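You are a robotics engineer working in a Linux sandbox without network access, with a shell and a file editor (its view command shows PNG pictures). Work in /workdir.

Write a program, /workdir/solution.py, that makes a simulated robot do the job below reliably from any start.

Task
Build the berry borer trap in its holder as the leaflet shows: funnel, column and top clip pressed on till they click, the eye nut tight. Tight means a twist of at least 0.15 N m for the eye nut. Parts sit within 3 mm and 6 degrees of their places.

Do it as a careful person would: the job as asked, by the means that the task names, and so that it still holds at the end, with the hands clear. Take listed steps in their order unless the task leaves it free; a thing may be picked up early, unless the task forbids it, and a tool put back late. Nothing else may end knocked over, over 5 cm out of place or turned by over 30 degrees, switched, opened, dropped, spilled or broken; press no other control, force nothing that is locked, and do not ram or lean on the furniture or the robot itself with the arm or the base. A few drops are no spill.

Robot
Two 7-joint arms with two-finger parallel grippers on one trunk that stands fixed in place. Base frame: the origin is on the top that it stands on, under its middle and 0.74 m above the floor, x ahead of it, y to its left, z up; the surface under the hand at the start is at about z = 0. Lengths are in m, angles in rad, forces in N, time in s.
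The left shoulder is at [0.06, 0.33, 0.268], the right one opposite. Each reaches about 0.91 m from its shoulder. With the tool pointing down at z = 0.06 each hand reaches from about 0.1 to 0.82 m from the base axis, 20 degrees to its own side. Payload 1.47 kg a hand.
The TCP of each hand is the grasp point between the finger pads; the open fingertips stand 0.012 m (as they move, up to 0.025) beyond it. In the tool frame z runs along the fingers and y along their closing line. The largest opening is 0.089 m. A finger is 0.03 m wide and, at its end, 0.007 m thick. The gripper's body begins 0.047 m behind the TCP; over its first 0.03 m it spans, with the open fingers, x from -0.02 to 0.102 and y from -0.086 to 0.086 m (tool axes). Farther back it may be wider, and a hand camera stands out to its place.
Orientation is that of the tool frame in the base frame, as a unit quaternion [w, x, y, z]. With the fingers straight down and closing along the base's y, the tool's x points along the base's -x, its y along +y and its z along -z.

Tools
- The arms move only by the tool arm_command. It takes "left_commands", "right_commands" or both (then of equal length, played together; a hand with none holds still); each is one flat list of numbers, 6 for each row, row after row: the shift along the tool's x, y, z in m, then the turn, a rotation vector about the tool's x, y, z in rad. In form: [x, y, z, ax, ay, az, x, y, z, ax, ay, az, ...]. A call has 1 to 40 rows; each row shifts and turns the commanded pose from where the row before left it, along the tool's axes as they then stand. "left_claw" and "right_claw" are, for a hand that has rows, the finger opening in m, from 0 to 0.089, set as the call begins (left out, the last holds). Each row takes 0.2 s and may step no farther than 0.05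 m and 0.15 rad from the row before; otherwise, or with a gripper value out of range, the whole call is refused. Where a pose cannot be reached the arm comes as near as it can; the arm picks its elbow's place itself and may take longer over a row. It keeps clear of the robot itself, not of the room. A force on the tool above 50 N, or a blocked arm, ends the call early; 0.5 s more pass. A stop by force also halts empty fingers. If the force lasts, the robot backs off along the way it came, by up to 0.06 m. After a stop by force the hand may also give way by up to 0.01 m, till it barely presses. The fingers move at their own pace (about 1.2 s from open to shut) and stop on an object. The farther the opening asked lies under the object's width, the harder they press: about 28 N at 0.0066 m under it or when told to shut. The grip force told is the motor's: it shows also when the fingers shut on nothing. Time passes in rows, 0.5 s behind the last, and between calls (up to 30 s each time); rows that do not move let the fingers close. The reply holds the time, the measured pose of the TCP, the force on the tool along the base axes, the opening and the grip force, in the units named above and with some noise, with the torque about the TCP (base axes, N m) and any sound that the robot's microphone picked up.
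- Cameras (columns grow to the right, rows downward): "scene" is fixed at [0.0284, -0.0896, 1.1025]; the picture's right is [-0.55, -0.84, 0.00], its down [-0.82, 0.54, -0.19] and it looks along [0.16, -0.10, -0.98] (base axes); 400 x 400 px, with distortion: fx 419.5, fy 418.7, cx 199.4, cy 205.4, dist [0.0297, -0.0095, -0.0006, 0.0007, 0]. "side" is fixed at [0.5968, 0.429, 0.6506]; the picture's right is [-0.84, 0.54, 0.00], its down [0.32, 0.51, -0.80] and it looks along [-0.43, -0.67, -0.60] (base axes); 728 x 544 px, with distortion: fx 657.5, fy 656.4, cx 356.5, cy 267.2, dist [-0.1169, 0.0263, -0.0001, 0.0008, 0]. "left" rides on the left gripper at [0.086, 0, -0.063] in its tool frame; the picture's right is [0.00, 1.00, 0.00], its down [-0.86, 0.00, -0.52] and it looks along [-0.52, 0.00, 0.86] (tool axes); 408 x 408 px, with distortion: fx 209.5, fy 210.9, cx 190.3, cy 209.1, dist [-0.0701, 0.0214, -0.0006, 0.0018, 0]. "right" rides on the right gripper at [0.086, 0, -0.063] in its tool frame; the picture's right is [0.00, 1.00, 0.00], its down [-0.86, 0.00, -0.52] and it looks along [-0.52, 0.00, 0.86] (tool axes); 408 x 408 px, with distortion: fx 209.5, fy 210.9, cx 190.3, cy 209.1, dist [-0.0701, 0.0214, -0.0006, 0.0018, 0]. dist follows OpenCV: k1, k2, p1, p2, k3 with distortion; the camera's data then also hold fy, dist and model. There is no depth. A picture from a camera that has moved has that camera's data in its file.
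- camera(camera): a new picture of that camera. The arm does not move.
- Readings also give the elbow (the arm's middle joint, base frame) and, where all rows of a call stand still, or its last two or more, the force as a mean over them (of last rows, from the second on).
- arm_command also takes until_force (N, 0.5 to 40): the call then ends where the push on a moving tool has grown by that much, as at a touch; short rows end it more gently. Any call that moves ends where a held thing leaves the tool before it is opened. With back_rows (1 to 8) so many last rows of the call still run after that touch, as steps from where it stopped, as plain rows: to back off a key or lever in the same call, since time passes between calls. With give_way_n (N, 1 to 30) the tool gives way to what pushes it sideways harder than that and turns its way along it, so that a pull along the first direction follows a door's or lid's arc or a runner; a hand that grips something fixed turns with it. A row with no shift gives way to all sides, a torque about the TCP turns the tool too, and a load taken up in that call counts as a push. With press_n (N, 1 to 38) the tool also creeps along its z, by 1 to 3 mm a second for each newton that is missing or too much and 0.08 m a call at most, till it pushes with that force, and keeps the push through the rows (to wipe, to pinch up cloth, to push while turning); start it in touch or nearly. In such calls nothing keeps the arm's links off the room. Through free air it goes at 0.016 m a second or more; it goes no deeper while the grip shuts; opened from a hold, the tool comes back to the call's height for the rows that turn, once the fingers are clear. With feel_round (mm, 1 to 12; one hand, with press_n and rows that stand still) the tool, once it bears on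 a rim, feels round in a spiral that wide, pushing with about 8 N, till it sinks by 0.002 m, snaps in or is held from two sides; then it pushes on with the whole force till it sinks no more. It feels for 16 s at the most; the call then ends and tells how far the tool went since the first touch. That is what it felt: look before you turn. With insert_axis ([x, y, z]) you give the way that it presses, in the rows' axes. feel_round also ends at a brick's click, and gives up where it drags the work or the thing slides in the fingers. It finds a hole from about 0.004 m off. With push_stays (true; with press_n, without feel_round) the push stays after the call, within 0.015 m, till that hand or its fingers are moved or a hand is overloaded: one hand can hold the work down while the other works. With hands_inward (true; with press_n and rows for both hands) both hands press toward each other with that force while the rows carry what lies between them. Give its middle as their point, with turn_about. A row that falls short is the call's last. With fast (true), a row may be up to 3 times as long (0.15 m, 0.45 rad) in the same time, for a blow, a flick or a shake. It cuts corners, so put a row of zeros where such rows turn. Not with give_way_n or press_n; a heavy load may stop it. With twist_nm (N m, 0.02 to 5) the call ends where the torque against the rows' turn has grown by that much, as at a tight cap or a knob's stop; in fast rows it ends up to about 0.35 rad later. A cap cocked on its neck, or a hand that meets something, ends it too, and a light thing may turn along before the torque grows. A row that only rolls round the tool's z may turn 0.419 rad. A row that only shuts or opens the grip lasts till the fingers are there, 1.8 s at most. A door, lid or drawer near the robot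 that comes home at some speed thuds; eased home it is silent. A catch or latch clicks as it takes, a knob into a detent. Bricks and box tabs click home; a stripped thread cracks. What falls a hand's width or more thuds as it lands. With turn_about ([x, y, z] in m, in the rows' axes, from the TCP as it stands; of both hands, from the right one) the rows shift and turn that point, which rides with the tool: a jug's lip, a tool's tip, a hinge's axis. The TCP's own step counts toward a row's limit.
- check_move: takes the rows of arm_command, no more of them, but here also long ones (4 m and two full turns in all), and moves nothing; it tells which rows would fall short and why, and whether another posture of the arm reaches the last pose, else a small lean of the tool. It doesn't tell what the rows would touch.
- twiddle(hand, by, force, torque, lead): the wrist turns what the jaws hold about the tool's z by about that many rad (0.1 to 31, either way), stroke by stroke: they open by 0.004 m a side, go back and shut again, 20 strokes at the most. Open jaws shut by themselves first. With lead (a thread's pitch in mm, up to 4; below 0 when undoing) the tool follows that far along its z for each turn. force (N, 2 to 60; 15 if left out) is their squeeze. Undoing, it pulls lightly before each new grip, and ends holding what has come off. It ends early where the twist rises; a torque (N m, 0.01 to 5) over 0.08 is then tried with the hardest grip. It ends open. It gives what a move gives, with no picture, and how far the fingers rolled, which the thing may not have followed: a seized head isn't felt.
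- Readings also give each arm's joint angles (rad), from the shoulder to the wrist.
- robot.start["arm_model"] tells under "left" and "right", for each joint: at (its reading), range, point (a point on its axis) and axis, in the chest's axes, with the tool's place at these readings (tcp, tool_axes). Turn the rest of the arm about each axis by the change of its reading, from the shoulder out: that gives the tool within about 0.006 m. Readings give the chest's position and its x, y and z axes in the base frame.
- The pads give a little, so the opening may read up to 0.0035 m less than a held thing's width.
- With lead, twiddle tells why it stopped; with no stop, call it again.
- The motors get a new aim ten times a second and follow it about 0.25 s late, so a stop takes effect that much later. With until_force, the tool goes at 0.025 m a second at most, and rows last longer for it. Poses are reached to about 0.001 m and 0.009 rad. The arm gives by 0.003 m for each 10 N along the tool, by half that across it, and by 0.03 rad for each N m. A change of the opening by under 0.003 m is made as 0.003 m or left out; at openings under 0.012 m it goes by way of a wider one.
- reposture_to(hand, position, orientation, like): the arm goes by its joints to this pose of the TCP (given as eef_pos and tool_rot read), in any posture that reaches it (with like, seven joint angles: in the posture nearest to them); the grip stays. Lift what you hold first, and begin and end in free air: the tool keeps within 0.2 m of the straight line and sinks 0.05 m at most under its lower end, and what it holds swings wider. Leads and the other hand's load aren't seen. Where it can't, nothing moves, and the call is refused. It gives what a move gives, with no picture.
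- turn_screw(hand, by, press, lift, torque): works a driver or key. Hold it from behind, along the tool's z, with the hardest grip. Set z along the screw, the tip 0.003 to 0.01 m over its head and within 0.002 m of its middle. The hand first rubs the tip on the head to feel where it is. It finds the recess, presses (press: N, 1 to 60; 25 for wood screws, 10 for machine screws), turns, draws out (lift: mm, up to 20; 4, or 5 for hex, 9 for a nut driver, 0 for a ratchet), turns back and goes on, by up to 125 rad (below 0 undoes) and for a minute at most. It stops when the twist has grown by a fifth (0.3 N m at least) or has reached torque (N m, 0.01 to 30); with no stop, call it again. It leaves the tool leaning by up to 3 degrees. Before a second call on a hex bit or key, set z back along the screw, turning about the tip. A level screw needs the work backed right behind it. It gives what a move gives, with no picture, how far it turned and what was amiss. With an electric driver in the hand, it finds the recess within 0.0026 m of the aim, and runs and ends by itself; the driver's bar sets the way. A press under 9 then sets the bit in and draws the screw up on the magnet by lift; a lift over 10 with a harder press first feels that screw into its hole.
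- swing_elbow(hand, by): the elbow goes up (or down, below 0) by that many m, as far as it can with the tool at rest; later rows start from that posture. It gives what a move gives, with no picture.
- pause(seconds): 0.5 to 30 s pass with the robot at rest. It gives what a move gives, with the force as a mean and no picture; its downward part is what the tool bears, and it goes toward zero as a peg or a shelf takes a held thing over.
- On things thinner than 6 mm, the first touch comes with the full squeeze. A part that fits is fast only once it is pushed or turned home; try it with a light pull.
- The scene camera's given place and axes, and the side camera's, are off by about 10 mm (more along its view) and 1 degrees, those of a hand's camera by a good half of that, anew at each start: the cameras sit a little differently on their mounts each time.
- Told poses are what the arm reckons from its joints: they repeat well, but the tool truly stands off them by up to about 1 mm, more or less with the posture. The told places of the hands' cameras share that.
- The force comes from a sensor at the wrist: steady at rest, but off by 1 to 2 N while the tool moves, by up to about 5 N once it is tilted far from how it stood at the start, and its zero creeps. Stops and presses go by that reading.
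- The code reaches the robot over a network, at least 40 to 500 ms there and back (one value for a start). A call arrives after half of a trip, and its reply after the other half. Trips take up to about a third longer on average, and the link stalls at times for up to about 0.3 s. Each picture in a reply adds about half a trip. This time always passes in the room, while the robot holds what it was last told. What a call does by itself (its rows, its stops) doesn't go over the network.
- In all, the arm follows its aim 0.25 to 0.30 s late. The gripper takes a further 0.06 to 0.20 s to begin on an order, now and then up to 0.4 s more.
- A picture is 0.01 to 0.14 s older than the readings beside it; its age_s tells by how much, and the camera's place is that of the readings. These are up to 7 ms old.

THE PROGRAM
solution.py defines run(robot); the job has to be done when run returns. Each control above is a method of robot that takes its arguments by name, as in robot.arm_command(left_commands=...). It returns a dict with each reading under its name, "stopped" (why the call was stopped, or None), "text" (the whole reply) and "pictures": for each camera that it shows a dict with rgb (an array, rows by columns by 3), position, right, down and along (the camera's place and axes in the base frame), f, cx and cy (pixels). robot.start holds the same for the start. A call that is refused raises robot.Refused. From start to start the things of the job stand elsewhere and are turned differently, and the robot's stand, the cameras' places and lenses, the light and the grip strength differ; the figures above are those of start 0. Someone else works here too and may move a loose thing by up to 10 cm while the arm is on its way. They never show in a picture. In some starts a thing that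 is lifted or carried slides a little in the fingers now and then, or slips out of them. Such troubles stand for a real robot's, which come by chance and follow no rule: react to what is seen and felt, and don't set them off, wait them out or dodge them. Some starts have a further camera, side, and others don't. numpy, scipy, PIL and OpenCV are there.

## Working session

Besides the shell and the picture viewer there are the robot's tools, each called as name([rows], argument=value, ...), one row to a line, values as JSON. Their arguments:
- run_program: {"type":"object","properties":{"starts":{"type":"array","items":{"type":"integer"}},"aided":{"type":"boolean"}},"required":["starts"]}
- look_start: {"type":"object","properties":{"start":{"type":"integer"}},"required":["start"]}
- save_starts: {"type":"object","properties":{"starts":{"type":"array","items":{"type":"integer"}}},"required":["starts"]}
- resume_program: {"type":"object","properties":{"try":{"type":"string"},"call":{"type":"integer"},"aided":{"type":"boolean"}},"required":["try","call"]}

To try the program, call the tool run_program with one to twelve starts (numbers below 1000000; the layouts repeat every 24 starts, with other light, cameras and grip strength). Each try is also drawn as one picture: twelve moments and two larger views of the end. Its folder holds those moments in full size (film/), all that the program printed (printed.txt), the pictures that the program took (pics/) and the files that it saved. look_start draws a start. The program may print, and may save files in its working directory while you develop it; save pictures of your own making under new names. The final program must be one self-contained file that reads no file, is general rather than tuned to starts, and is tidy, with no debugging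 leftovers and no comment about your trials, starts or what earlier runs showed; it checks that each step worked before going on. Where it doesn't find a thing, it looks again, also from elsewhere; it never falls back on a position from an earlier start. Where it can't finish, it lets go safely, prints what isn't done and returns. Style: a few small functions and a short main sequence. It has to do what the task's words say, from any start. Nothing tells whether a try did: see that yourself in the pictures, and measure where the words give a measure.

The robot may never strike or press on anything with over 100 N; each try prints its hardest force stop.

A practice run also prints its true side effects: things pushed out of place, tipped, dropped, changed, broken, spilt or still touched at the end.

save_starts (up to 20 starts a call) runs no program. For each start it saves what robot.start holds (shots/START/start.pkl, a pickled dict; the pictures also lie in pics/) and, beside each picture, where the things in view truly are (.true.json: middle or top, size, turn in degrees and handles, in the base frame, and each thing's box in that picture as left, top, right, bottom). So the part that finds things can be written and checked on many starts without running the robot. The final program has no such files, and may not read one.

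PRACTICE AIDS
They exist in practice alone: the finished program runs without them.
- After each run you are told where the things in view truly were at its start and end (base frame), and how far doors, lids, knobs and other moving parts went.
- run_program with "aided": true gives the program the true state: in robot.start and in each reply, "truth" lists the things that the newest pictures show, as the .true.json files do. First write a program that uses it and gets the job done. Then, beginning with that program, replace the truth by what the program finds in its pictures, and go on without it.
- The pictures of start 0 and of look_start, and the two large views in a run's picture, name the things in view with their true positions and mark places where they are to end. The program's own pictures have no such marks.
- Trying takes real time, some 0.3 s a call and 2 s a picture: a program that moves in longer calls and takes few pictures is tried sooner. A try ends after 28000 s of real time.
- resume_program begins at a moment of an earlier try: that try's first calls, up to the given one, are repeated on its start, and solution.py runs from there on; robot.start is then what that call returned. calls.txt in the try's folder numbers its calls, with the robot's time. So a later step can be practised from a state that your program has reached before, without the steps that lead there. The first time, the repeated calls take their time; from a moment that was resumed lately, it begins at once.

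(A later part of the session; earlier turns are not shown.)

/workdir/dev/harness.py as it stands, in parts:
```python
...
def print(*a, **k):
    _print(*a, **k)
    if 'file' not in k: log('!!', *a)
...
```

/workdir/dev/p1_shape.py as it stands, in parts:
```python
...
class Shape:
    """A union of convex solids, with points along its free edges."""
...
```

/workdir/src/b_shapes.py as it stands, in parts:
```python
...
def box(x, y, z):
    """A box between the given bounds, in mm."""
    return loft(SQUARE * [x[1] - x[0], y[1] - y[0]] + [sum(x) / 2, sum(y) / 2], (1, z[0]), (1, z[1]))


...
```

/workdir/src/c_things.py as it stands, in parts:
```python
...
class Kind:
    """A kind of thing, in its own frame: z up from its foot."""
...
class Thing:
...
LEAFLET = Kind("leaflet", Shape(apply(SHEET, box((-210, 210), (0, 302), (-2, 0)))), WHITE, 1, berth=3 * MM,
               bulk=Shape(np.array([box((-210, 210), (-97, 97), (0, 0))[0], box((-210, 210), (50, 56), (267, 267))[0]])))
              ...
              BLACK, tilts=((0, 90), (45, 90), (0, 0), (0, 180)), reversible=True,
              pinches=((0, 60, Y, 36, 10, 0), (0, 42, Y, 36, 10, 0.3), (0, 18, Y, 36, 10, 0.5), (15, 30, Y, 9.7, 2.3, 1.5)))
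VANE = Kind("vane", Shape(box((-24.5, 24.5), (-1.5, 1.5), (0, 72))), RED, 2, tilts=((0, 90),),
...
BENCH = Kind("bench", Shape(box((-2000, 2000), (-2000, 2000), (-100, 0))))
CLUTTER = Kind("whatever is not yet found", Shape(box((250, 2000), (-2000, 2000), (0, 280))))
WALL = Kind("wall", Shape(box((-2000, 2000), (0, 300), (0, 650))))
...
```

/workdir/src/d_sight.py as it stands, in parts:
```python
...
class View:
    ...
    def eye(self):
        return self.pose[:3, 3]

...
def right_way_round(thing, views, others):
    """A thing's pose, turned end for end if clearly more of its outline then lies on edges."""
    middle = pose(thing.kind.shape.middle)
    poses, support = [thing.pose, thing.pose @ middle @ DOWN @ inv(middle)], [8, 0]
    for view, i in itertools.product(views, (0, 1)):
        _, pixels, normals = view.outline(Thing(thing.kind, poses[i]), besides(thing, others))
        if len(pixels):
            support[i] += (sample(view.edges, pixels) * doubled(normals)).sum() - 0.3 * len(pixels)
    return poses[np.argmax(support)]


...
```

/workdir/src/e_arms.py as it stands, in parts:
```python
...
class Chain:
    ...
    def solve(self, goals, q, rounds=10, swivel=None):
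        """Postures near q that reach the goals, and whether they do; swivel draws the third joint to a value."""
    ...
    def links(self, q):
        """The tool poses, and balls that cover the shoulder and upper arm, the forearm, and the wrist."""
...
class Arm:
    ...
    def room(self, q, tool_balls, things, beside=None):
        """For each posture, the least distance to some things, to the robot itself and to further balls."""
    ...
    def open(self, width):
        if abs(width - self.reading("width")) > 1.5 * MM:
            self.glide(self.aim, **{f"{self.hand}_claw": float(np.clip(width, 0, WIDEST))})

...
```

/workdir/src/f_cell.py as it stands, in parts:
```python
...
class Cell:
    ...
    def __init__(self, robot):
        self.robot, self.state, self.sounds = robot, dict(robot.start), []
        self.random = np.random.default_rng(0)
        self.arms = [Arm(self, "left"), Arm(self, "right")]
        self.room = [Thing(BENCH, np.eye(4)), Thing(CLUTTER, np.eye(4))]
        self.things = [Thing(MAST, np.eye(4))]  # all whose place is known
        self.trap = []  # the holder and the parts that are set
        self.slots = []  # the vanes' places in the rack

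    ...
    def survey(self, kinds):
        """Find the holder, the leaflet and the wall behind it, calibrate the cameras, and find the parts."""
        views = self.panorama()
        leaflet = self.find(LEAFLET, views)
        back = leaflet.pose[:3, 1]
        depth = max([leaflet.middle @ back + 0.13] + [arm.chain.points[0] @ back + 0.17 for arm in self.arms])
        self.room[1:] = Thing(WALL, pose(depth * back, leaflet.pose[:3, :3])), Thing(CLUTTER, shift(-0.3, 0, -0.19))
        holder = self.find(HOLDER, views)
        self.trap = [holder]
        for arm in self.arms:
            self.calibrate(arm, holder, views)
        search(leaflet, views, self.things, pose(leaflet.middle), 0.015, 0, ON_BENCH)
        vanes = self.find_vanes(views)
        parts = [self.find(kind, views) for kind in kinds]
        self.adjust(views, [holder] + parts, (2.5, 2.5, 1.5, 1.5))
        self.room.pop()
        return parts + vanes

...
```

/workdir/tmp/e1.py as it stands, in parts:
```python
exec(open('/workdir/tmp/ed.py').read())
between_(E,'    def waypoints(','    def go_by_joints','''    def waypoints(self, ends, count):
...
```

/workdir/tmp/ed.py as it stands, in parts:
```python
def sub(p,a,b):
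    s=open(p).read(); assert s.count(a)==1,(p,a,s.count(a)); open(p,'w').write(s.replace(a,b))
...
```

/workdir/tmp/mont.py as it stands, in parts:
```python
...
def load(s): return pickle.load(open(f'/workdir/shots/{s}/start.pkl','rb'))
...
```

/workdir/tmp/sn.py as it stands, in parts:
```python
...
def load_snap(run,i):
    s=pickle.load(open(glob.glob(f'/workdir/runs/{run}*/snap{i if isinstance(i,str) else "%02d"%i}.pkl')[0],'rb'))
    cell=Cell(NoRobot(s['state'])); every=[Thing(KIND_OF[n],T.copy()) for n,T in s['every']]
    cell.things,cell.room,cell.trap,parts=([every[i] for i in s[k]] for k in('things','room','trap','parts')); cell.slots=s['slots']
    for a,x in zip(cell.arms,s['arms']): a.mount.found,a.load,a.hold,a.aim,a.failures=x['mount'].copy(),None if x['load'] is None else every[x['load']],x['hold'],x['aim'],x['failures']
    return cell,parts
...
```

```bash
cd /workdir && cat tmp/x_corner.py; python3 - <<'E'
import cv2,numpy as np,json
ims=[cv2.resize(cv2.imread(f'runs/032_start117/pics/{n}_right.png'),(612,612)) for n in ('023','035','039')]
cv2.imwrite('/tmp/a.png',np.hstack(ims))
for n in ('023','035','039'):
    d=json.load(open(f'runs/032_start117/pics/{n}_right.json'));print({k:d[k] for k in ('position','right','down','along')})
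E
cat dev/harness.py
```

```text
def _run(robot):
    cell = Cell(robot); L, R = cell.arms
    for arm in cell.arms: arm.glide(shift(z=0.42 - arm.tool[2, 3]) @ arm.aim)
    for eye, target in (((0.3, -0.15, 0.55), (-0.2, 0.4, 0.5)), ((0.3, -0.25, 0.6), (0.4, 0.5, 0.55)), ((0.5, -0.3, 0.55), (-0.3, -0.5, 0.5))):
        eye, target = np.array(eye), np.array(target); z = unit(target - eye); x = unit(np.cross(z, Z))
        T = pose(eye, np.c_[x, np.cross(z, x), z]) @ spins(4) @ spin(X, 0.2) @ inv(CAMERA)
        print(R.go_to_any(T[:, None], np.array([0, 2, 1, 2.]), beside=L.body())); R.look()
{'position': [0.3003, -0.1496, 0.5484], 'right': [-0.7407, -0.6718, -0.0002], 'down': [-0.1766, 0.1944, 0.9649], 'along': [-0.6482, 0.7148, -0.2626]}
{'position': [0.3, -0.2503, 0.5987], 'right': [-0.991, 0.1341, 0.0003], 'down': [0.0349, 0.2561, 0.966], 'along': [0.1294, 0.9573, -0.2584]}
{'position': [0.4999, -0.3007, 0.5502], 'right': [-0.057, -0.0133, 0.9983], 'down': [-0.4296, 0.9029, -0.0124], 'along': [-0.9012, -0.4296, -0.0572]}


# ================================================================ dev harness (not in the final program)
import json, pickle, time, os, sys, traceback, glob
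np.set_printoptions(precision=4, suppress=True, linewidth=200)
KIND_OF = {v.name: v for v in list(globals().values()) if isinstance(v, Kind)}
DEV = dict(resume=None, stop=None, n=0, parts=[], cases=0, after=None, t0=time.process_time())
_trace = None
def log(*a):
    global _trace
    if _trace is None: _trace = open('trace.txt', 'w')
    print(*a, file=_trace, flush=True)
def stack_names():
    return '>'.join(f.name for f in traceback.extract_stack()[:-2] if f.name in globals() or f.name in dir(Arm) + dir(Cell))
class Tap:
    def __init__(s, robot): s.robot, s.start, s.Refused = robot, robot.start, robot.Refused
    def __getattr__(s, name):
        f = getattr(s.robot, name)
        def g(**k):
            who = stack_names().split('mount>')[-1].split('survey>')[-1].replace('>go_to_any>travel','>go').replace('>glide','').replace('persist>', '').replace('set_part>', '').replace('>go_by_joints', '').replace('>call', '').replace('>steer', '').replace('>find_way>go_by_joints', '')
            hand = k.get('hand') or k.get('camera') or ('left' if 'left_commands' in k else 'right')
            opts = {a: (np.round(b, 4).tolist() if not isinstance(b, str) else b) for a, b in k.items() if a not in ('hand', 'camera', 'position', 'orientation', 'like') and 'commands' not in a}
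            rows = np.reshape(k.get(hand + '_commands', []), (-1, 6))
            if len(rows) > 1 or rows.any(): opts['rows'] = f"{len(rows)}:{(rows.sum(0)[:3] * 1000).round(1).tolist()}{(rows.sum(0)[3:] / DEG).round(1).tolist()}"
            cpu = time.process_time() - DEV.get('cpu', 0); last = DEV.get('last', s.start)
            leg = dict(hand=hand, left=last['left_joint angles'], right=last['right_joint angles'], like=k.get('like'), w=(last['left_width'], last['right_width']))
            try: r = f(**k)
            except s.robot.Refused as e:
                if name == 'reposture_to': print(json.dumps(dict(leg, refused=str(e))), file=open('legs.txt', 'a'))
                log('   REFUSED', name, hand, who, str(e)[:160]); raise
            finally: DEV['cpu'] = time.process_time()
            if name == 'reposture_to': print(json.dumps(dict(leg, dt=r['clock'] - last['clock'] - min(cpu, 30), got=r[hand + '_joint angles'])), file=open('legs.txt', 'a'))
            if name != 'camera': DEV['last'] = r
            DEV['n'] += 1
            extra = ''
            if name != 'camera':
                extra = f"t{r['clock']:.0f} p{(np.array(r[hand + '_eef_pos']) * 1000).round(1).tolist()} w{r[hand + '_width'] * 1000:.1f} F{r[hand + '_force']}" + (f" T{r[hand + '_wrist_torque']}" if 'twist_nm' in k or name == 'twiddle' else '')
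                notes = [l for l in r['text'].splitlines() if not l.startswith(('left_', 'right_', 'chest', 'clock', 'truth')) and 'joints allow' not in l]
                extra += ' ' + ' | '.join(notes).replace("the force on the tool changed by as much as was asked; the commanded pose now lies on the row's line, as far along as the tool got",'FORCE')[:260]
            log(DEV['n'], name[:6], hand[0].upper(), who, opts or '', extra)
            return r
        return g
_view_init = View.__init__
def _init(self, picture, mount, robot_balls):
    _view_init(self, picture, mount, robot_balls)
    self.raw = dict({k: v for k, v in picture.items() if k != 'rgb'}, png=cv2.imencode('.png', picture['rgb'])[1], balls=robot_balls, n=DEV['n'])
View.__init__ = _init
def snapshot(cell, extra=()):
    every = list({id(t): t for t in cell.things + cell.room + cell.trap + DEV['parts'] + list(extra)}.values())
    ix = lambda ts: [every.index(t) for t in ts]
    return dict(every=[(t.name, t.pose.copy()) for t in every], things=ix(cell.things), room=ix(cell.room), trap=ix(cell.trap), parts=ix(DEV['parts']), extra=ix(extra),
                slots=cell.slots, state={k: v for k, v in cell.state.items() if k != 'pictures'}, n=DEV['n'],
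                arms=[dict(mount=a.mount.found.copy(), load=every.index(a.load) if a.load else None, hold=a.hold, aim=a.aim, failures=list(a.failures)) for a in cell.arms])
def restore(cell, s):
    every = [Thing(KIND_OF[n], T.copy()) for n, T in s['every']]
    cell.things, cell.room, cell.trap, DEV['parts'], extra = ([every[i] for i in s[k]] for k in ('things', 'room', 'trap', 'parts', 'extra'))
    cell.slots = s['slots']
    for a, d in zip(cell.arms, s['arms']):
        a.mount.found, a.load, a.hold, a.aim, a.failures = d['mount'].copy(), None if d['load'] is None else every[d['load']], d['hold'], d['aim'], d['failures']
    return extra
def pack(cell, views): return [dict(v.raw, arm=[a.mount for a in cell.arms].index(v.mount), drift=v.drift.found.copy()) for v in views]
def case(kind, cell, part, views, call, **more):
    d = dict(kind=kind, before=snapshot(cell, [part]), views=pack(cell, views), who=stack_names(), **more)
    before, t = part.pose.copy(), time.process_time()
    DEV['ratings'] = []
    result = call()
    d.update(after=snapshot(cell, [part]), result=result, drifts=[v.drift.found.copy() for v in views], ratings=DEV['ratings'])
    DEV['cases'] += 1
    pickle.dump(d, open(f"case{DEV['cases']:03d}.pkl", 'wb'))
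    D = inv(before) @ part.pose
    log(f"   CASE {DEV['cases']} {kind} {part.name}: {result} ratings {np.round(DEV['ratings'], 2).tolist()} moved {((part.middle - apply(before, part.kind.shape.middle)) * 1000).round(1).tolist()} turned {(turn_of(D) / DEG).round(1).tolist()} cpu {time.process_time() - t:.1f}")
    return result
_search = search
def search(*a, **k):
    r = _search(*a, **k); DEV.setdefault('ratings', []).append(r); return r
_see_again, _see_load, _is_seated, _survey, _mount, _run, _find = Cell.see_again, Cell.see_load, is_seated, Cell.survey, mount, run, Cell.find
Cell.see_again = lambda cell, part, views: case('again', cell, part, views, lambda: _see_again(cell, part, views))
Cell.see_load = lambda cell, arm, views: case('load', cell, arm.load, views, lambda: _see_load(cell, arm, views))
def is_seated(cell, step, part, views): return case('seated', cell, part, views, lambda: _is_seated(cell, step, part, views), step=DEV['step'])
_seek, _best_sighting = Cell.seek, best_sighting
def _dev_find(cell, kind, views):
    DEV['ratings'] = []; DEV['views'] = views; DEV['cell'] = cell
    thing = _find(cell, kind, views)
    log(f"   FOUND {thing.name} at {(thing.middle * 1000).round().tolist()} lean {lean_of(thing.pose) / DEG:.0f} best {max(DEV['ratings'], default=0):.2f} of {len(DEV['ratings'])}")
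    return thing
Cell.find = _dev_find
def best_sighting(kind, places, spots, views, others):
    t, cell = time.process_time(), DEV['cell']
    rating, thing = _best_sighting(kind, places, spots, views, others)
    if thing:
        DEV['cases'] += 1; s = snapshot(cell, [thing]); views = views[:3] + views[3:][-9:]
        pickle.dump(dict(kind='find', before=s, after=s, views=pack(cell, views), drifts=[v.drift.found.copy() for v in views], places=places, spots=spots, result=None, ratings=[rating], who=''), open(f"case{DEV['cases']:03d}.pkl", 'wb'))
        log(f"   CASE {DEV['cases']} SIGHT {kind.name} {rating:.2f} at {(thing.middle * 1000).round().tolist()} lean {lean_of(thing.pose) / DEG:.0f} spots {len(spots)} cpu {time.process_time() - t:.0f}")
    return rating, thing
_steer, _grasp = Arm.steer, grasp
def grasp(arm, part, grip):
    _grasp(arm, part, grip)
    if DEV.get('drop') and id(part) not in DEV.setdefault('dropped', set()):
        DEV['dropped'].add(id(part)); rng = DEV.setdefault('rng', np.random.default_rng(int(1e6 * abs(part.middle[0])) + DEV.get('seed', 0)))
        DEV['fuse'] = rng.choice([1, 1, 2, 2, 2, 3, 3, 4]) if rng.random() < DEV['drop'].get(part.name, DEV['drop'].get('*', 0)) else 0
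def _dev_steer(arm, goal, control, **k):
    r = _steer(arm, goal, control, **k)
    if DEV.get('fuse') and arm.load and not arm.other.load:
        DEV['fuse'] -= 1
        if not DEV['fuse']:
            print(f"DROP {arm.load.name} from {(arm.load.middle * 1000).round().tolist()}")
            arm.open(arm.reading('width') + 0.012); arm.glide(arm.aim @ shift(z=-0.02)); arm.open(0)
    return r
Arm.steer = _dev_steer
def _dev_survey(cell, kinds):
    if DEV['resume']:
        restore(cell, DEV['snap']); DEV['parts'].sort(key=lambda p: cell.trap.index(p) if p in cell.trap else 99)
    else:
        DEV['parts'] = _survey(cell, kinds)
        pickle.dump(dict(kind='survey', before=snapshot(cell, cell.trap), after=snapshot(cell, cell.trap), views=pack(cell, DEV['views']), drifts=[v.drift.found.copy() for v in DEV['views']], result=None, ratings=[], who=''), open('case000.pkl', 'wb'))
        log('   MOUNTS', [(a.mount.found * a.mount.spread * [1e3, 1e3, 1e3, 57, 57, 57]).round(1).tolist() for a in cell.arms])
    return DEV['parts']
Cell.survey = _dev_survey
class Halt(BaseException): pass
ALL_STEPS = list(STEPS)
def mount(cell, step, part):
    i = DEV['step'] = ALL_STEPS.index(step)
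    if DEV['resume'] and i < DEV['resume'][1]: return
    DEV['cell'] = cell
    pickle.dump(snapshot(cell), open(f'snap{i:02d}.pkl', 'wb'))
    log(f"== STEP {i} {step.kind.name} after call {DEV['n']} clock {cell.state['clock']:.0f} cpu {time.process_time() - DEV['t0']:.0f}")
    if DEV['stop'] == i:
        if DEV['after']: DEV['after'](cell, step, part)
        raise Halt
    return _mount(cell, step, part)
_print = print
def print(*a, **k):
    _print(*a, **k)
    if 'file' not in k: log('!!', *a)
def run(robot):
    tap = Tap(robot)
    if DEV['resume']:
        folder, i, *end = DEV['resume']
        DEV['snap'] = pickle.load(open(glob.glob(f'/workdir/runs/{folder}*/snap' + ('end' if end else f'{i:02d}') + '.pkl')[0], 'rb'))
        tap.start = dict(DEV['snap']['state'], **robot.start); DEV['n'] = DEV['snap']['n']; DEV['step'] = i
        if i: globals()['clear_holder'] = lambda *a: None
    try: _run(tap)
    except Halt: pass
    except Exception:
        log(traceback.format_exc()); raise
    finally:
        log(f"== END calls {DEV['n']} cpu {time.process_time() - DEV['t0']:.0f}")
        if 'cell' in DEV: pickle.dump(snapshot(DEV['cell']), open('snapend.pkl', 'wb'))
```

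View /tmp/a.png

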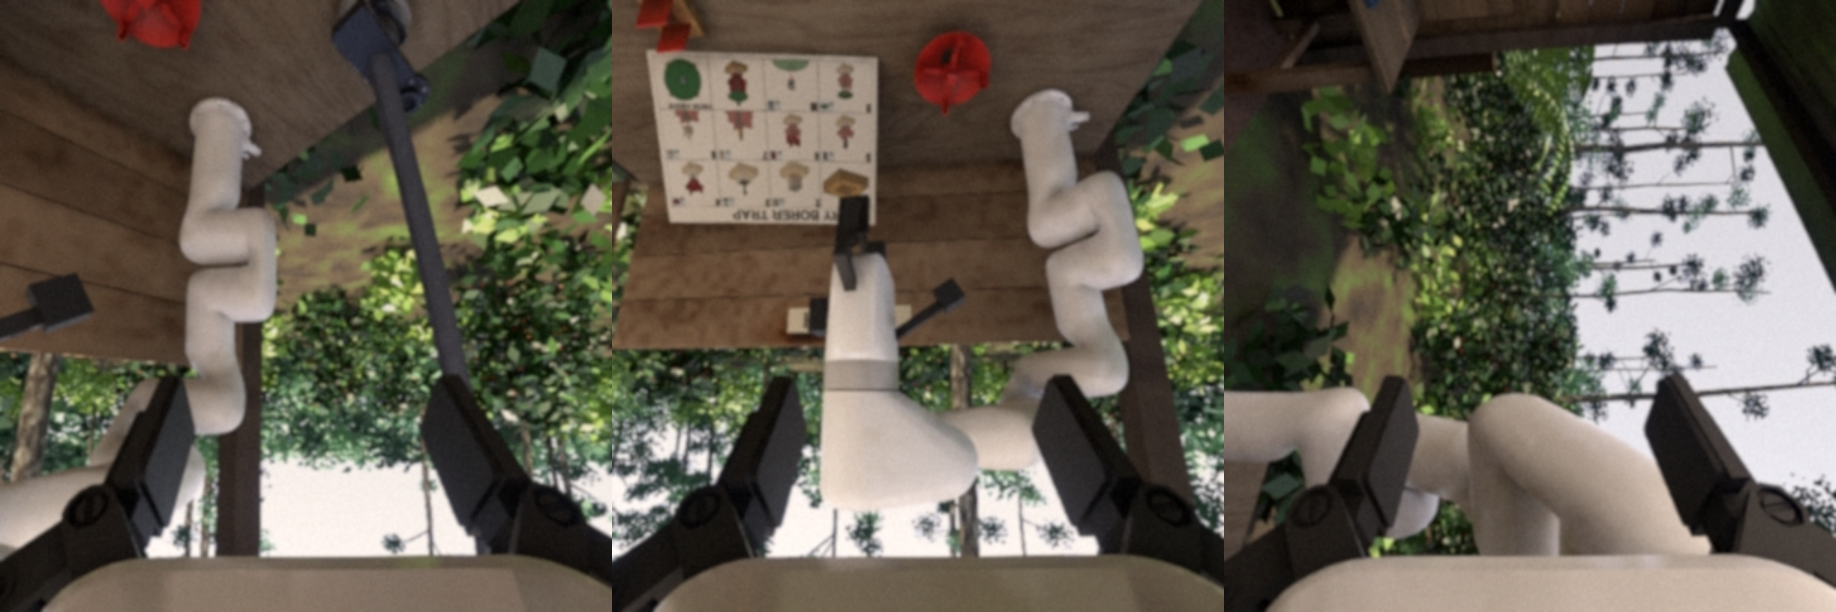

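```bash
cd /workdir && cat tmp/sn.py; cat tmp/ed.py; cat tmp/ev.sh; grep -n -i "block\|stopped" runs/031_start117/trace.txt | cut -c1-330 | head; tail -3 runs/031_start117/legs.txt | cut -c1-500
```

```text
exec(open('/workdir/tmp/cs.py').read().split("if __name__")[0])
def load_snap(run,i):
    s=pickle.load(open(glob.glob(f'/workdir/runs/{run}*/snap{i if isinstance(i,str) else "%02d"%i}.pkl')[0],'rb'))
    cell=Cell(NoRobot(s['state'])); every=[Thing(KIND_OF[n],T.copy()) for n,T in s['every']]
    cell.things,cell.room,cell.trap,parts=([every[i] for i in s[k]] for k in('things','room','trap','parts')); cell.slots=s['slots']
    for a,x in zip(cell.arms,s['arms']): a.mount.found,a.load,a.hold,a.aim,a.failures=x['mount'].copy(),None if x['load'] is None else every[x['load']],x['hold'],x['aim'],x['failures']
    return cell,parts
def topmap(cell,balls=(),out='/tmp/a.png',k=900):
    im=np.full((int(1.4*k),int(1.3*k),3),255,np.uint8); f=lambda p:np.stack([(p[...,0]+0.2)*k,(0.6-p[...,1])*k],-1).astype(np.int32)
    for t in cell.things+cell.room[1:2]:
        for so in t.kind.bulk.solids: cv2.polylines(im,[cv2.convexHull(f(apply(t.pose,so.reshape(-1,3))))],True,(0,0,0),1)
    for b in list(balls)+[a.chain.base[i] for a in cell.arms for i in(0,5)]: cv2.circle(im,tuple(map(int,f(b))),int(b[3]*k),(0,0,255),1)
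    cv2.imwrite(out,im)
def sub(p,a,b):
    s=open(p).read(); assert s.count(a)==1,(p,a,s.count(a)); open(p,'w').write(s.replace(a,b))
def between_(p,a,b,new):
    s=open(p).read(); assert s.count(a)==1,(p,a,s.count(a)); i=s.index(a); j=s.index(b,i+1) if b else len(s); open(p,'w').write(s[:i]+new+s[j:])
A,B,C,D,E,F,G=['/workdir/src/'+f for f in 'a_poses.py b_shapes.py c_things.py d_sight.py e_arms.py f_cell.py g_job.py'.split()]
# ev.sh RUN [from pattern] [to pattern]: events only
sed -n "/${2:-FOUND leaflet}/,/${3:-== END}/p" /workdir/runs/$1/trace.txt | grep -E "CASE|!!|STEP|thud|blocked" | sed 's/ratings //; s/cpu.*//; s/spots.*//; s/>_dev_steer//' | cut -c1-${W:-170}
68:52 arm_co R present>hand_over>put_down>touch>_dev_steer {'until_force': 3, 'rows': '40:[-0.2, -0.7, 99.6][0.0, -0.0, -0.0]'} t117 p[159.9, 25.9, 61.2] w49.9 F[0.2, -0.3, 0.4] stopped in row 37 (right hand): FORCE
97:77 arm_co R lower>touch>_dev_steer {'until_force': 3, 'rows': '21:[0.2, 0.1, 30.8][-0.1, 0.0, 0.1]'} t157 p[496.9, -42.0, 73.0] w49.9 F[-0.3, -0.6, 0.3] stopped in row 21 (right hand): FORCE
129:104 arm_co R lower>touch>_dev_steer {'until_force': 3, 'rows': '3:[-0.2, 0.0, 4.2][0.1, 0.0, 0.1]'} t201 p[496.5, -41.4, 99.6] w12.8 F[0.2, 0.1, -0.5] stopped in row 3 (right hand): FORCE
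161:131 arm_co R lower>touch>_dev_steer {'until_force': 3, 'rows': '11:[-0.0, 0.2, 16.1][0.0, 0.1, 0.0]'} t247 p[496.0, -40.9, 137.8] w17.2 F[-0.2, 0.0, 0.1] stopped in row 11 (right hand): FORCE
166:136 arm_co R press_home>touch>_dev_steer {'until_force': 4, 'rows': '22:[-0.1, -0.1, 32.1][-0.0, -0.1, 0.0]'} t256 p[496.5, -40.8, 153.8] w0.0 F[-0.5, -0.3, 0.5] stopped in row 20 (right hand): FORCE
183:150 repost R present>go>_dev_steer  t281 p[675.8, -129.2, 142.1] w0.0 F[-0.4, 0.0, -0.1] stopped (right hand): the held thing left the tool; the commanded pose is now the measured one
474:385 repost L seek>look_round>look_at>go>_dev_steer  t1232 p[369.0, 240.6, 258.8] w88.9 F[0.6, -0.2, 0.5] the left forearm leant on something, up to 50 N | hardest press of base, trunk or arm so far: 45 N | stops so far: 1 | stopped (left hand): the arm was blocked; the commanded pose is now the measured one
475:!! the left arm was stopped on its way (stopped (left hand): the arm was blocked; the commanded pose is now the measured one)
531:432 repost L seek>look_round>look_at>go_to_any>make_room>retire>go>_dev_steer  t1416 p[337.1, 221.2, 321.2] w88.9 F[0.9, -0.5, 1.0] the left forearm leant on something, up to 44 N | hardest press of base, trunk or arm so far: 45 N | stops so far: 2 | stopped (left hand): the arm was blocked (forearm on something outside); th
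532:!! the left arm was stopped on its way (stopped (left hand): the arm was blocked (forearm on something outside); the commanded pose is now the measured one)
{"hand": "left", "left": [-0.073, -0.602, -0.01, 2.231, -0.007, 1.511, -1.566], "right": [-0.106, -0.599, 0.01, 2.227, 0.01, 1.515, 1.557], "like": [0.7240431357852727, -0.1603758056372172, -1.74912347634189e-05, 2.630117291104326, 1.0208533035851959, 1.688378348347885, -2.6383306054800846], "w": [0.0235, 0.0231], "dt": 2.0352806509999937, "got": [0.731, -0.159, -0.007, 2.63, 1.021, 1.689, -2.639]}
{"hand": "left", "left": [0.728, -0.14, 0.005, 2.608, 1.016, 1.695, -2.639], "right": [-0.105, -0.6, 0.01, 2.229, 0.01, 1.515, 1.559], "like": [-0.08725638964209738, -0.6010710400475389, -8.760577542641294e-05, 2.2301845545042016, -7.654705860105082e-05, 1.5123809367615142, -1.5706806442487584], "w": [0.0231, 0.0231], "dt": 2.13766316799979, "got": [-0.066, -0.602, -0.017, 2.231, -0.005, 1.51, -1.562]}
{"hand": "right", "left": [-0.066, -0.602, -0.017, 2.231, -0.005, 1.51, -1.562], "right": [-0.105, -0.6, 0.01, 2.229, 0.01, 1.515, 1.559], "like": [-0.7850564908212531, -0.6007323897215148, -5.693186149742254e-05, 2.230019704167793, 2.6733492444641627e-05, 1.5122856145350336, 1.5709456903176742], "w": [0.0235, 0.0231], "dt": 1.7162827430001926, "got": [-0.787, -0.6, 0.0, 2.229, 0.0, 1.515, 1.574]}
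```

```bash
cd /workdir && python3 - <<'E'
import cv2,numpy as np,json
ims=[cv2.resize(cv2.imread(f'runs/032_start117/pics/{n}_right.png'),(816,816),interpolation=cv2.INTER_CUBIC) for n in ('023','035')]
for im in ims:
    for k in range(0,408,40):
        cv2.putText(im,str(k),(2*k,12),0,0.4,(0,255,255),1); cv2.putText(im,str(k),(0,2*k+4),0,0.4,(0,255,255),1)
        for j in range(0,408,40): cv2.circle(im,(2*k,2*j),1,(0,255,255),-1)
cv2.imwrite('/tmp/a.png',np.hstack(ims))
E
```

```text
(no output)
```

View /tmp/a.png

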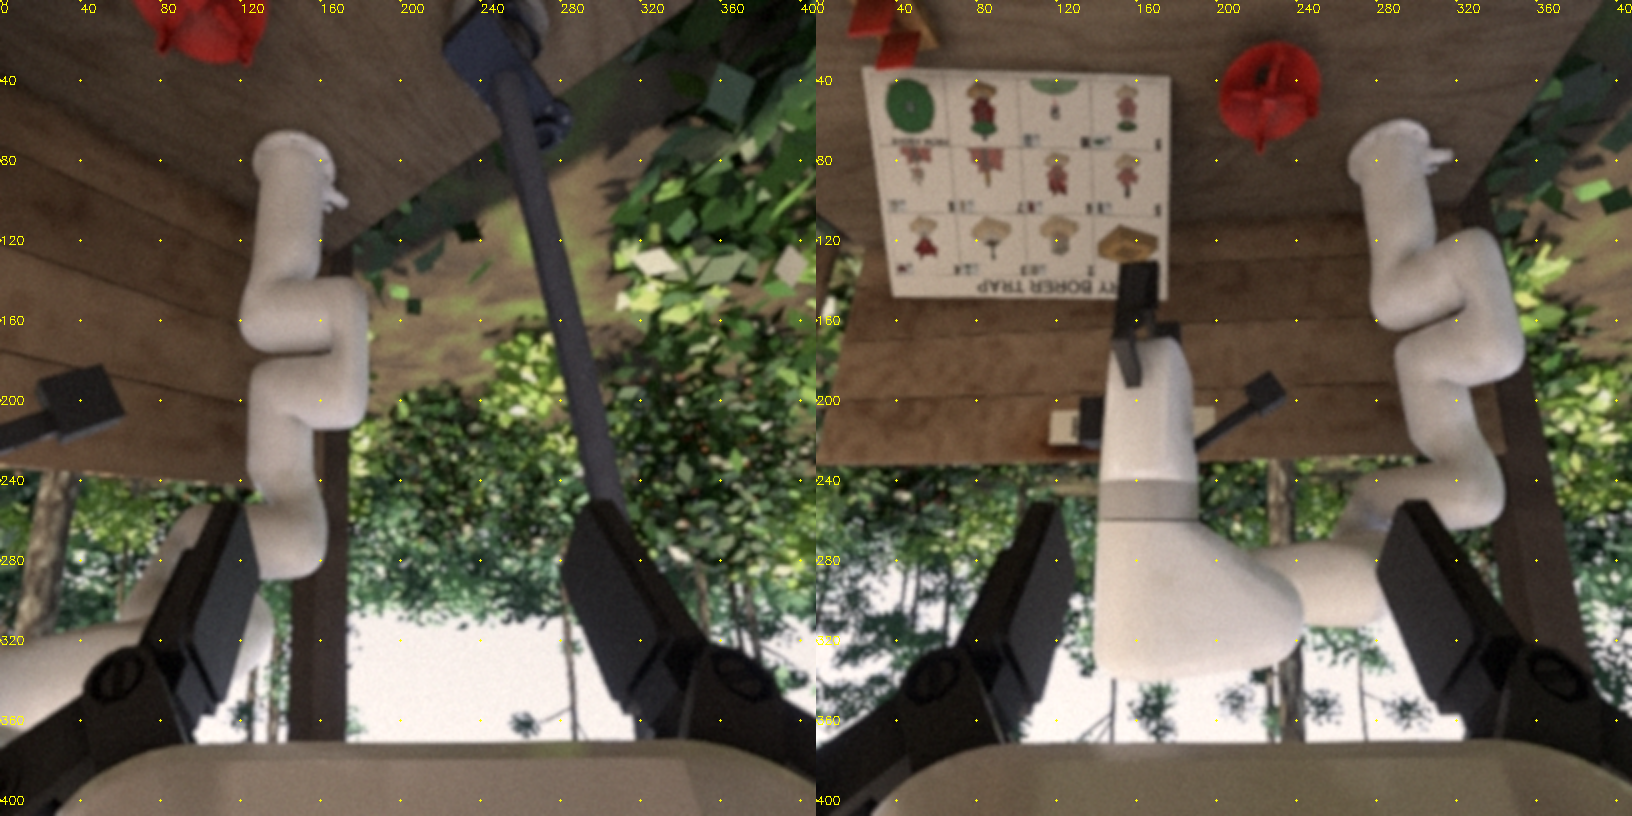

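```bash
cd /workdir && export OMP_NUM_THREADS=1 OPENBLAS_NUM_THREADS=1 && cat > tmp/post.py <<'E'
exec(open('/workdir/tmp/sn.py').read())
import json
def ray(n,u,v):
    d=json.load(open(f'/workdir/runs/032_start117/pics/{n}_right.json'))
    K=np.array([[d['f'],0,d['cx']],[0,d['fy'],d['cy']],[0,0,1]]); x,y=cv2.undistortPoints(np.array([[[u,v]]],float),K,np.array(d['dist'],float))[0,0]
    return np.array(d['position']), np.array(d['right'])*x+np.array(d['down'])*y+np.array(d['along'])
def ground(n,u,v):
    p,r=ray(n,u,v); return p-r*p[2]/r[2]
print('post foot',ground('023',176,120),ground('035',333,92),'wall foot',ground('035',320,105),ground('035',200,116),ground('035',30,124),ground('023',0,43),ground('023',120,110))
def meet(a,b):
    (p,r),(q,s)=ray(*a),ray(*b); t=np.linalg.solve(np.c_[r[:2],-s[:2]],(q-p)[:2]); return p+t[0]*r
print('outer edge',meet(('023',173,330),('035',385,330)),'inner edge',meet(('023',145,330),('035',345,310)))
p,r=ray('035',100,231); print('wall top',[p+r*(y-p[1])/r[1] for y in (0.5,0.55,0.6)])
cell,parts=load_snap('031_start117','end')
print(cell.room[1].pose, [t.pose for t in cell.things if t.kind is LEAFLET])
L=cell.arms[0]
for l in open('/workdir/runs/031_start117/legs.txt'):
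    d=json.loads(l)
    if 'got' in d and np.abs(np.array(d['got'])-d['like']).max()>0.1:
        print(d['hand'],d[d['hand']],np.round(d['like'],2),d['got'])
        T,up,fo,wr=L.chain.links(np.array([d['got']])); print(fo[0].round(3))
E
python3 tmp/post.py
```

```text
post foot [-0.1231  0.4014  0.    ] [-0.1345  0.4126  0.    ] wall foot [-0.1163  0.4764  0.    ] [0.3587 0.4863 0.    ] [1.118  0.4157 0.    ] [0.4118 0.4673 0.    ] [0.0673 0.4942 0.    ]
outer edge [-0.1357  0.4114  0.7407] inner edge [-0.0822  0.488   0.7474]
wall top [array([0.7597, 0.5   , 0.4718]), array([0.7904, 0.55  , 0.4633]), array([0.821 , 0.6   , 0.4549])]
[[ 0.9822  0.188   0.0049  0.0949]
 [-0.188   0.9822  0.001   0.496 ]
 [-0.0046 -0.0019  1.     -0.0009]
 [ 0.      0.      0.      1.    ]] [array([[ 0.9818,  0.1898,  0.0008,  0.6239],
       [-0.1898,  0.9818,  0.007 ,  0.2109],
       [ 0.0005, -0.007 ,  1.    , -0.0002],
       [ 0.    ,  0.    ,  0.    ,  1.    ]])]
left [0.503, -0.22, 0.187, 2.527, 0.728, 1.351, -2.091] [ 1.05  0.05  0.    2.37 -1.24  0.7  -1.1 ] [0.85, 0.051, 0.201, 2.372, -1.246, 0.703, -1.101]
[[0.096 0.273 0.558 0.1  ]
 [0.131 0.211 0.506 0.1  ]
 [0.166 0.15  0.455 0.085]
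 [0.2   0.088 0.403 0.08 ]]
right [1.196, -0.145, 0.106, 2.569, 0.01, 0.717, 0.504] [ 1.3  -0.18  0.    2.55  0.    0.78  0.51] [1.194, -0.182, 0.103, 2.546, 0.026, 0.775, 0.485]
[[0.054 0.33  0.566 0.1  ]
 [0.075 0.259 0.518 0.1  ]
 [0.096 0.188 0.471 0.085]
 [0.117 0.117 0.423 0.08 ]]
left [0.457, -0.216, -0.271, 2.367, 1.197, 1.072, 1.203] [ 1.12 -0.01  0.02  2.65  1.34 -0.51  2.42] [0.97, -0.014, 0.168, 2.658, 1.333, -0.51, 2.424]
[[0.08  0.286 0.562 0.1  ]
 [0.104 0.233 0.496 0.1  ]
 [0.129 0.181 0.43  0.085]
 [0.153 0.128 0.364 0.08 ]]
left [0.995, 0.211, 0.052, 2.543, 1.047, -0.524, 2.648] [ 0.55 -0.04  0.3   2.48  1.25  0.88  2.87] [0.777, -0.042, 0.07, 2.484, 1.246, 0.871, 2.868]
[[0.086 0.299 0.563 0.1  ]
 [0.132 0.247 0.51  0.1  ]
 [0.179 0.195 0.457 0.085]
 [0.225 0.142 0.404 0.08 ]]
left [0.379, 0.077, 0.054, 2.302, 1.154, 0.764, 1.126] [ 0.57  0.03 -0.    2.7   2.82  0.8   1.87] [0.414, 0.026, 0.154, 2.702, 2.817, 0.805, 1.868]
[[0.111 0.299 0.56  0.1  ]
 [0.155 0.27  0.489 0.1  ]
 [0.199 0.242 0.418 0.085]
 [0.243 0.214 0.348 0.08 ]]
right [0.213, 0.82, -0.012, 1.176, 0.01, 1.147, 0.555] [-0.    0.59  0.07  1.48  1.51  1.39 -1.56] [0.323, 0.449, -0.04, 1.848, 0.497, 0.464, -0.344]
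[[0.226 0.277 0.509 0.1  ]
 [0.3   0.256 0.467 0.1  ]
 [0.374 0.235 0.425 0.085]
 [0.448 0.213 0.382 0.08 ]]
right [-0.777, -0.599, -0.005, 2.227, -0.003, 1.517, 1.574] [ 0.2   0.11 -0.    1.9   0.07  1.18  0.96] [0.058, 0.112, 0.15, 1.899, 0.052, 1.178, 0.97]
[[0.144 0.317 0.553 0.1  ]
 [0.228 0.299 0.535 0.1  ]
 [0.311 0.281 0.516 0.085]
 [0.395 0.263 0.497 0.08 ]]
right [0.058, 0.112, 0.15, 1.899, 0.052, 1.178, 0.97] [ 0.18 -0.07 -0.    2.12  0.09  1.08  1.71] [0.051, -0.075, 0.124, 2.124, 0.098, 1.08, 1.698]
[[0.09  0.322 0.564 0.1  ]
 [0.173 0.307 0.542 0.1  ]
 [0.257 0.293 0.52  0.085]
 [0.341 0.278 0.497 0.08 ]]
right [2.203, -0.293, 0.087, 2.73, 0.38, 1.412, 2.332] [ 2.83 -0.05 -0.    2.48  0.19  1.46  2.2 ] [2.73, -0.047, 0.103, 2.477, 0.195, 1.459, 2.199]
[[ 0.023  0.32   0.563  0.1  ]
 [-0.045  0.298  0.511  0.1  ]
 [-0.112  0.276  0.459  0.085]
 [-0.179  0.255  0.407  0.08 ]]
right [-1.019, -0.07, -0.091, 2.611, -0.094, 1.358, -2.087] [-1.68 -0.08 -0.    2.62  0.06  1.36 -1.97] [-1.578, -0.079, -0.106, 2.62, 0.052, 1.358, -1.963]
[[0.054 0.359 0.564 0.1  ]
 [0.048 0.423 0.505 0.1  ]
 [0.041 0.487 0.445 0.085]
 [0.034 0.551 0.385 0.08 ]]
left [0.257, -0.602, 0.003, 2.231, 0.003, 1.513, -0.007] [ 1.12  0.05 -0.    2.46  0.62  1.23  2.54] [0.946, 0.052, 0.169, 2.457, 0.618, 1.225, 2.548]
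[[0.092 0.271 0.558 0.1  ]
 [0.121 0.211 0.5   0.1  ]
 [0.149 0.151 0.443 0.085]
 [0.178 0.091 0.385 0.08 ]]
left [-0.07, -0.602, -0.01, 2.231, -0.007, 1.511, -1.562] [ 0.86  0.04 -0.    2.29  0.61  0.27 -1.75] [0.714, 0.038, 0.147, 2.297, 0.585, 0.267, -1.726]
[[0.103 0.283 0.559 0.1  ]
 [0.151 0.226 0.514 0.1  ]
 [0.2   0.169 0.468 0.085]
 [0.249 0.111 0.423 0.08 ]]
right [0.326, 0.227, 0.012, 1.74, -0.007, 1.253, -0.052] [-0.28 -0.01  0.    2.56 -0.6   1.21  1.54] [-0.136, -0.017, -0.148, 2.562, -0.604, 1.213, 1.546]
[[0.106 0.344 0.562 0.1  ]
 [0.167 0.362 0.502 0.1  ]
 [0.229 0.38  0.442 0.085]
 [0.29  0.398 0.382 0.08 ]]
left [0.37, 0.052, 0.059, 1.97, -0.079, 1.152, -1.11] [ 0.67 -0.03 -0.    2.79  0.93  1.28 -2.79] [0.459, -0.028, 0.216, 2.782, 0.93, 1.283, -2.791]
[[0.094 0.301 0.562 0.1  ]
 [0.133 0.27  0.49  0.1  ]
 [0.173 0.239 0.418 0.085]
 [0.212 0.208 0.346 0.08 ]]
right [0.361, 0.225, -0.028, 1.738, 0.0, 1.253, -0.059] [ 0.23 -0.02  0.    2.53 -0.25  1.37  1.81] [0.38, -0.026, -0.15, 2.529, -0.25, 1.375, 1.808]
[[0.104 0.321 0.562 0.1  ]
 [0.169 0.306 0.505 0.1  ]
 [0.234 0.29  0.448 0.085]
 [0.298 0.275 0.391 0.08 ]]
right [-0.052, 0.077, 0.0, 2.403, -0.176, 1.412, -2.176] [-0.36 -0.09  0.    2.16 -0.07  1.03 -2.29] [-0.201, -0.096, -0.154, 2.159, -0.08, 1.028, -2.278]
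[[0.082 0.343 0.565 0.1  ]
 [0.161 0.372 0.541 0.1  ]
 [0.24  0.401 0.518 0.085]
 [0.32  0.43  0.494 0.08 ]]
left [0.469, -0.661, 0.391, 2.665, -0.524, 0.745, -1.583] [ 0.17 -1.    0.    2.85 -0.5   1.4  -1.29] [0.363, -0.777, 0.246, 2.735, -0.515, 0.977, -1.482]
[[-0.103  0.378  0.513  0.1  ]
 [-0.027  0.336  0.497  0.1  ]
 [ 0.048  0.294  0.482  0.085]
 [ 0.124  0.252  0.466  0.08 ]]
right [-0.155, 0.344, 0.017, 1.773, 0.709, 1.016, -0.822] [-0.08  0.1  -0.    2.1   0.77  0.86 -2.63] [-0.182, 0.103, 0.105, 2.105, 0.759, 0.857, -2.628]
[[0.142 0.339 0.554 0.1  ]
 [0.222 0.345 0.519 0.1  ]
 [0.302 0.351 0.483 0.085]
 [0.382 0.357 0.448 0.08 ]]
left [1.107, 0.923, 0.003, 1.211, 0.353, 0.15, -0.396] [ 1.24  0.66  0.08  1.98 -0.07 -0.26  1.09] [1.203, 0.667, 0.162, 1.981, 0.166, -0.265, 0.862]
[[ 0.132  0.12   0.466  0.1  ]
 [ 0.139  0.062  0.401  0.1  ]
 [ 0.147  0.004  0.335  0.085]
 [ 0.154 -0.054  0.27   0.08 ]]
left [1.203, 0.667, 0.162, 1.981, 0.166, -0.265, 0.862] [ 0.57  0.26  0.58  2.46 -0.21 -0.28  1.05] [0.504, 0.271, 0.674, 2.463, -0.089, -0.276, 0.941]
[[0.147 0.244 0.539 0.1  ]
 [0.159 0.189 0.472 0.1  ]
 [0.171 0.133 0.406 0.085]
 [0.183 0.078 0.339 0.08 ]]
left [0.504, 0.271, 0.674, 2.463, -0.089, -0.276, 0.941] [ 0.26 -0.95 -0.    2.41 -0.    1.68  1.57] [0.173, -0.759, 0.195, 2.433, 0.047, 1.319, 1.391]
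[[-0.104  0.348  0.516  0.1  ]
 [-0.021  0.32   0.526  0.1  ]
 [ 0.062  0.292  0.535  0.085]
 [ 0.144  0.263  0.545  0.08 ]]
right [0.356, 0.225, -0.024, 1.744, 0.005, 1.25, -0.061] [ 0.03  0.07  0.    2.45 -0.39  1.32  1.7 ] [0.209, 0.073, -0.18, 2.45, -0.377, 1.314, 1.689]
[[0.133 0.324 0.556 0.1  ]
 [0.199 0.323 0.498 0.1  ]
 [0.264 0.322 0.44  0.085]
 [0.33  0.321 0.381 0.08 ]]
right [0.995, 0.112, 0.075, 2.553, 0.55, -0.428, -0.326] [ 0.89 -0.08 -0.23  2.65 -0.3  -0.31  0.19] [0.726, -0.07, -0.096, 2.648, -0.382, -0.319, 0.258]
[[0.087 0.313 0.564 0.1  ]
 [0.137 0.276 0.502 0.1  ]
 [0.187 0.239 0.44  0.085]
 [0.237 0.202 0.378 0.08 ]]
left [0.229, -0.604, 0.023, 2.232, 0.014, 1.51, 1.56] [ 0.92  0.06 -0.    2.28 -0.48  0.22 -0.31] [0.752, 0.066, 0.164, 2.281, -0.497, 0.225, -0.3]
[[0.106 0.275 0.557 0.1  ]
 [0.151 0.216 0.511 0.1  ]
 [0.196 0.156 0.465 0.085]
 [0.241 0.097 0.419 0.08 ]]
right [-0.803, -0.166, -0.021, 2.267, -0.323, 1.052, -1.445] [ 0.34 -0.04  0.08  2.69  0.79  1.56 -1.95] [0.239, -0.042, 0.182, 2.691, 0.791, 1.557, -1.953]
[[0.096 0.312 0.563 0.1  ]
 [0.149 0.288 0.497 0.1  ]
 [0.201 0.265 0.43  0.085]
 [0.254 0.242 0.364 0.08 ]]
```

```bash
cd /workdir && cp -r src old/src_031 && python3 - <<'E'
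exec(open('/workdir/tmp/ed.py').read())
sub(C,", (0, 18, Y, 36, 10, 0.5), (15, 30, Y, 9.7, 2.3, 1.5)))",", (0, 18, Y, 36, 10, 0.5)))")
sub(C,'''CLUTTER = Kind(''','''BEHIND = Kind("whatever is behind the shoulders", Shape(*[box((-500, -170), y, (0, 2000)) for y in ((-900, -300), (300, 900))]))
CLUTTER = Kind(''')
sub(F,"self.room = [Thing(BENCH, np.eye(4)), Thing(CLUTTER, np.eye(4))]","self.room = [Thing(kind, np.eye(4)) for kind in (BENCH, BEHIND, CLUTTER)]")
sub(F,"self.room[1:] = ","self.room[-1:] = ")
sub(D,"[8, 0]","[10, 0]"); sub(D,"- 0.3 * len(pixels)","- 0.2 * len(pixels)")
E
cat tmp/j2.py; cat tmp/cs.py | head -60; cat tmp/redo.py
```

```text
exec(open('/workdir/tmp/sn.py').read())
def ev(thing,views,others):
    s=n=0
    for v in views:
        _,px,nr=v.outline(thing,others)
        if len(px):
            x,y=nr.T; s+=(sample(v.edges,px)*np.c_[x*x-y*y,2*x*y]).sum(); n+=len(px)
    return np.array([s,n])
out={}
for r in sorted(glob.glob('/workdir/runs/029_*')+glob.glob('/workdir/runs/030_*')):
    run=os.path.basename(r)
    for l in open(r+'/trace.txt'):
        w=l.split()
        if w[:1]==['CASE'] and any(k in l for k in('catch jar','column','lure vial')):
            d=pickle.load(open(f'{r}/case{int(w[1]):03d}.pkl','rb'))
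            if d['ratings'][-1]<0.17: continue
            globals()['glob']=glob
            d,cell,part,views=load_case(run+'/../'+run if 0 else run,int(w[1]),'after')
            others=[t for t in cell.things if t is not part]
            if d['kind']=='find': views=best_views(part,views,others)
            m=pose(part.kind.shape.middle)
            a=ev(part,views,others); b=ev(Thing(part.kind,part.pose@m@DOWN@inv(m)),views,others)
            dd=b-a
            out.setdefault((part.name,d['kind']),[]).append(f"{dd[0]-0.2*dd[1]:.0f}"+(f"({run[-3:]}:{w[1]} {dd[0]:.0f}/{dd[1]:.0f})" if dd[0]-0.2*dd[1]>0 else ''))
for k,v in out.items(): print(k,' '.join(v))
# view cases: cs.py RUN case [case...]
exec(open('/workdir/tmp/base2.py').read())
KIND_OF={v.name:v for v in KINDS}
class NoRobot:
    def __init__(s,st): s.start=st
def load_case(run,i,which='before'):
    d=pickle.load(open(glob.glob(f'/workdir/runs/{run}*/case{i:03d}.pkl')[0],'rb')); s=d[which]
    cell=Cell(NoRobot(s['state'])); every=[Thing(KIND_OF[n],T.copy()) for n,T in s['every']]
    cell.things,cell.room,cell.trap,parts,extra=([every[i] for i in s[k]] for k in('things','room','trap','parts','extra')); cell.slots=s['slots']
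    for a,x in zip(cell.arms,s['arms']): a.mount.found,a.load,a.hold,a.aim=x['mount'].copy(),None if x['load'] is None else every[x['load']],x['hold'],x['aim']
    views=[View(dict(r,rgb=cv2.imdecode(r['png'],1)),cell.arms[r['arm']].mount,r['balls']) for r in d['views']]
    for v,r,dr in zip(views,d['views'],d['drifts']): v.drift.found=dr if which=='after' else r['drift']
    return d,cell,extra[0],views
def tiles(cell,part,views,label='',size=400,raw=False,span=1.0):
    ims=[]
    for v in views:
        r=max(18,span*(part.kind.shape.radius+0.02)*210/np.linalg.norm(v.eye-part.middle)); r=min(r,200)
        ths=[] if raw else list({id(t):t for t in cell.trap+[part]}.values())
        ims.append(cv2.resize(overlay(v,ths,cell.things,scale=size/2/r,crop=(part.middle,r),label=label),(size,size)))
    return ims
if __name__=='__main__' and sys.argv[0].endswith('cs.py'):
    ims=[]; raw='raw' in sys.argv; args=[a for a in sys.argv[2:] if a!='raw']
    for i in args:
        d,cell,part,views=load_case(sys.argv[1],int(i),'after')
        ims+=tiles(cell,part,views[-4:],f"{i} {d['kind']} {np.round(d['ratings'][-1:],2)}")
        if raw: ims+=tiles(cell,part,views[-4:],'',raw=True)
    montage(ims,4)
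# redo.py RUN... : refit recorded cases with the present code
exec(open('/workdir/tmp/sn.py').read())
def delta(A,B,k): return np.r_[(apply(B,k.shape.middle)-apply(A,k.shape.middle))@A[:3,:3]/MM,turn_of(inv(A)@B)/DEG].round(1)
kinds=sys.argv[1].split(',')
for run in sys.argv[2:]:
  for f in sorted(glob.glob(f'runs/{run}*/case*.pkl')):
    i=int(f[-7:-4]); r=f.split('/')[1]; d=pickle.load(open(f,'rb'))
    if d['kind'] not in kinds: continue
    d,cell,part,views=load_case(r,i,'before'); P=part.pose.copy(); old=d['after']['every'][d['after']['extra'][0]][1]
    ok=cell.see_again(part,views) if d['kind']=='again' else cell.see_load(cell.carrier(part),views)
    a,b=delta(P,old,part.kind),delta(P,part.pose,part.kind)
    if (np.abs(a-b)>[1,1,1,2,2,2]).any() or ok!=d['result']: print(r[4:],i,d['who'].split('set_part>')[-1][:18],part.name,len(views),d['result'],ok,a,b)
```

```bash
cd /workdir && W=150 bash tmp/ev.sh 031_start120 "STEP 4" | grep -v "CASE.*True" | head -60; grep -c . runs/031_start120/trace.txt
```

```text
== STEP 4 vane after call 148 clock 336 
== STEP 5 vane after call 175 clock 397 
== STEP 6 vane after call 200 clock 453 
== STEP 7 vane after call 224 clock 509 
!! the vane catches 22 mm above its seat
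!! the vane catches 22 mm above its seat
!! the vane could not be passed to the other hand
!! the vane could not be passed to the other hand
!! the vane could not be passed to the other hand
   CASE 43 seated vane: False [0.29] moved [-1.7, -1.5, -12.6] turned [-0.0, 0.1, -0.2] 
== STEP 8 lure vial after call 680 clock 1674 
== STEP 9 top clip after call 705 clock 1724 
== STEP 10 rain roof after call 737 clock 1786 
== STEP 11 eye nut after call 762 clock 1843 
1339
```

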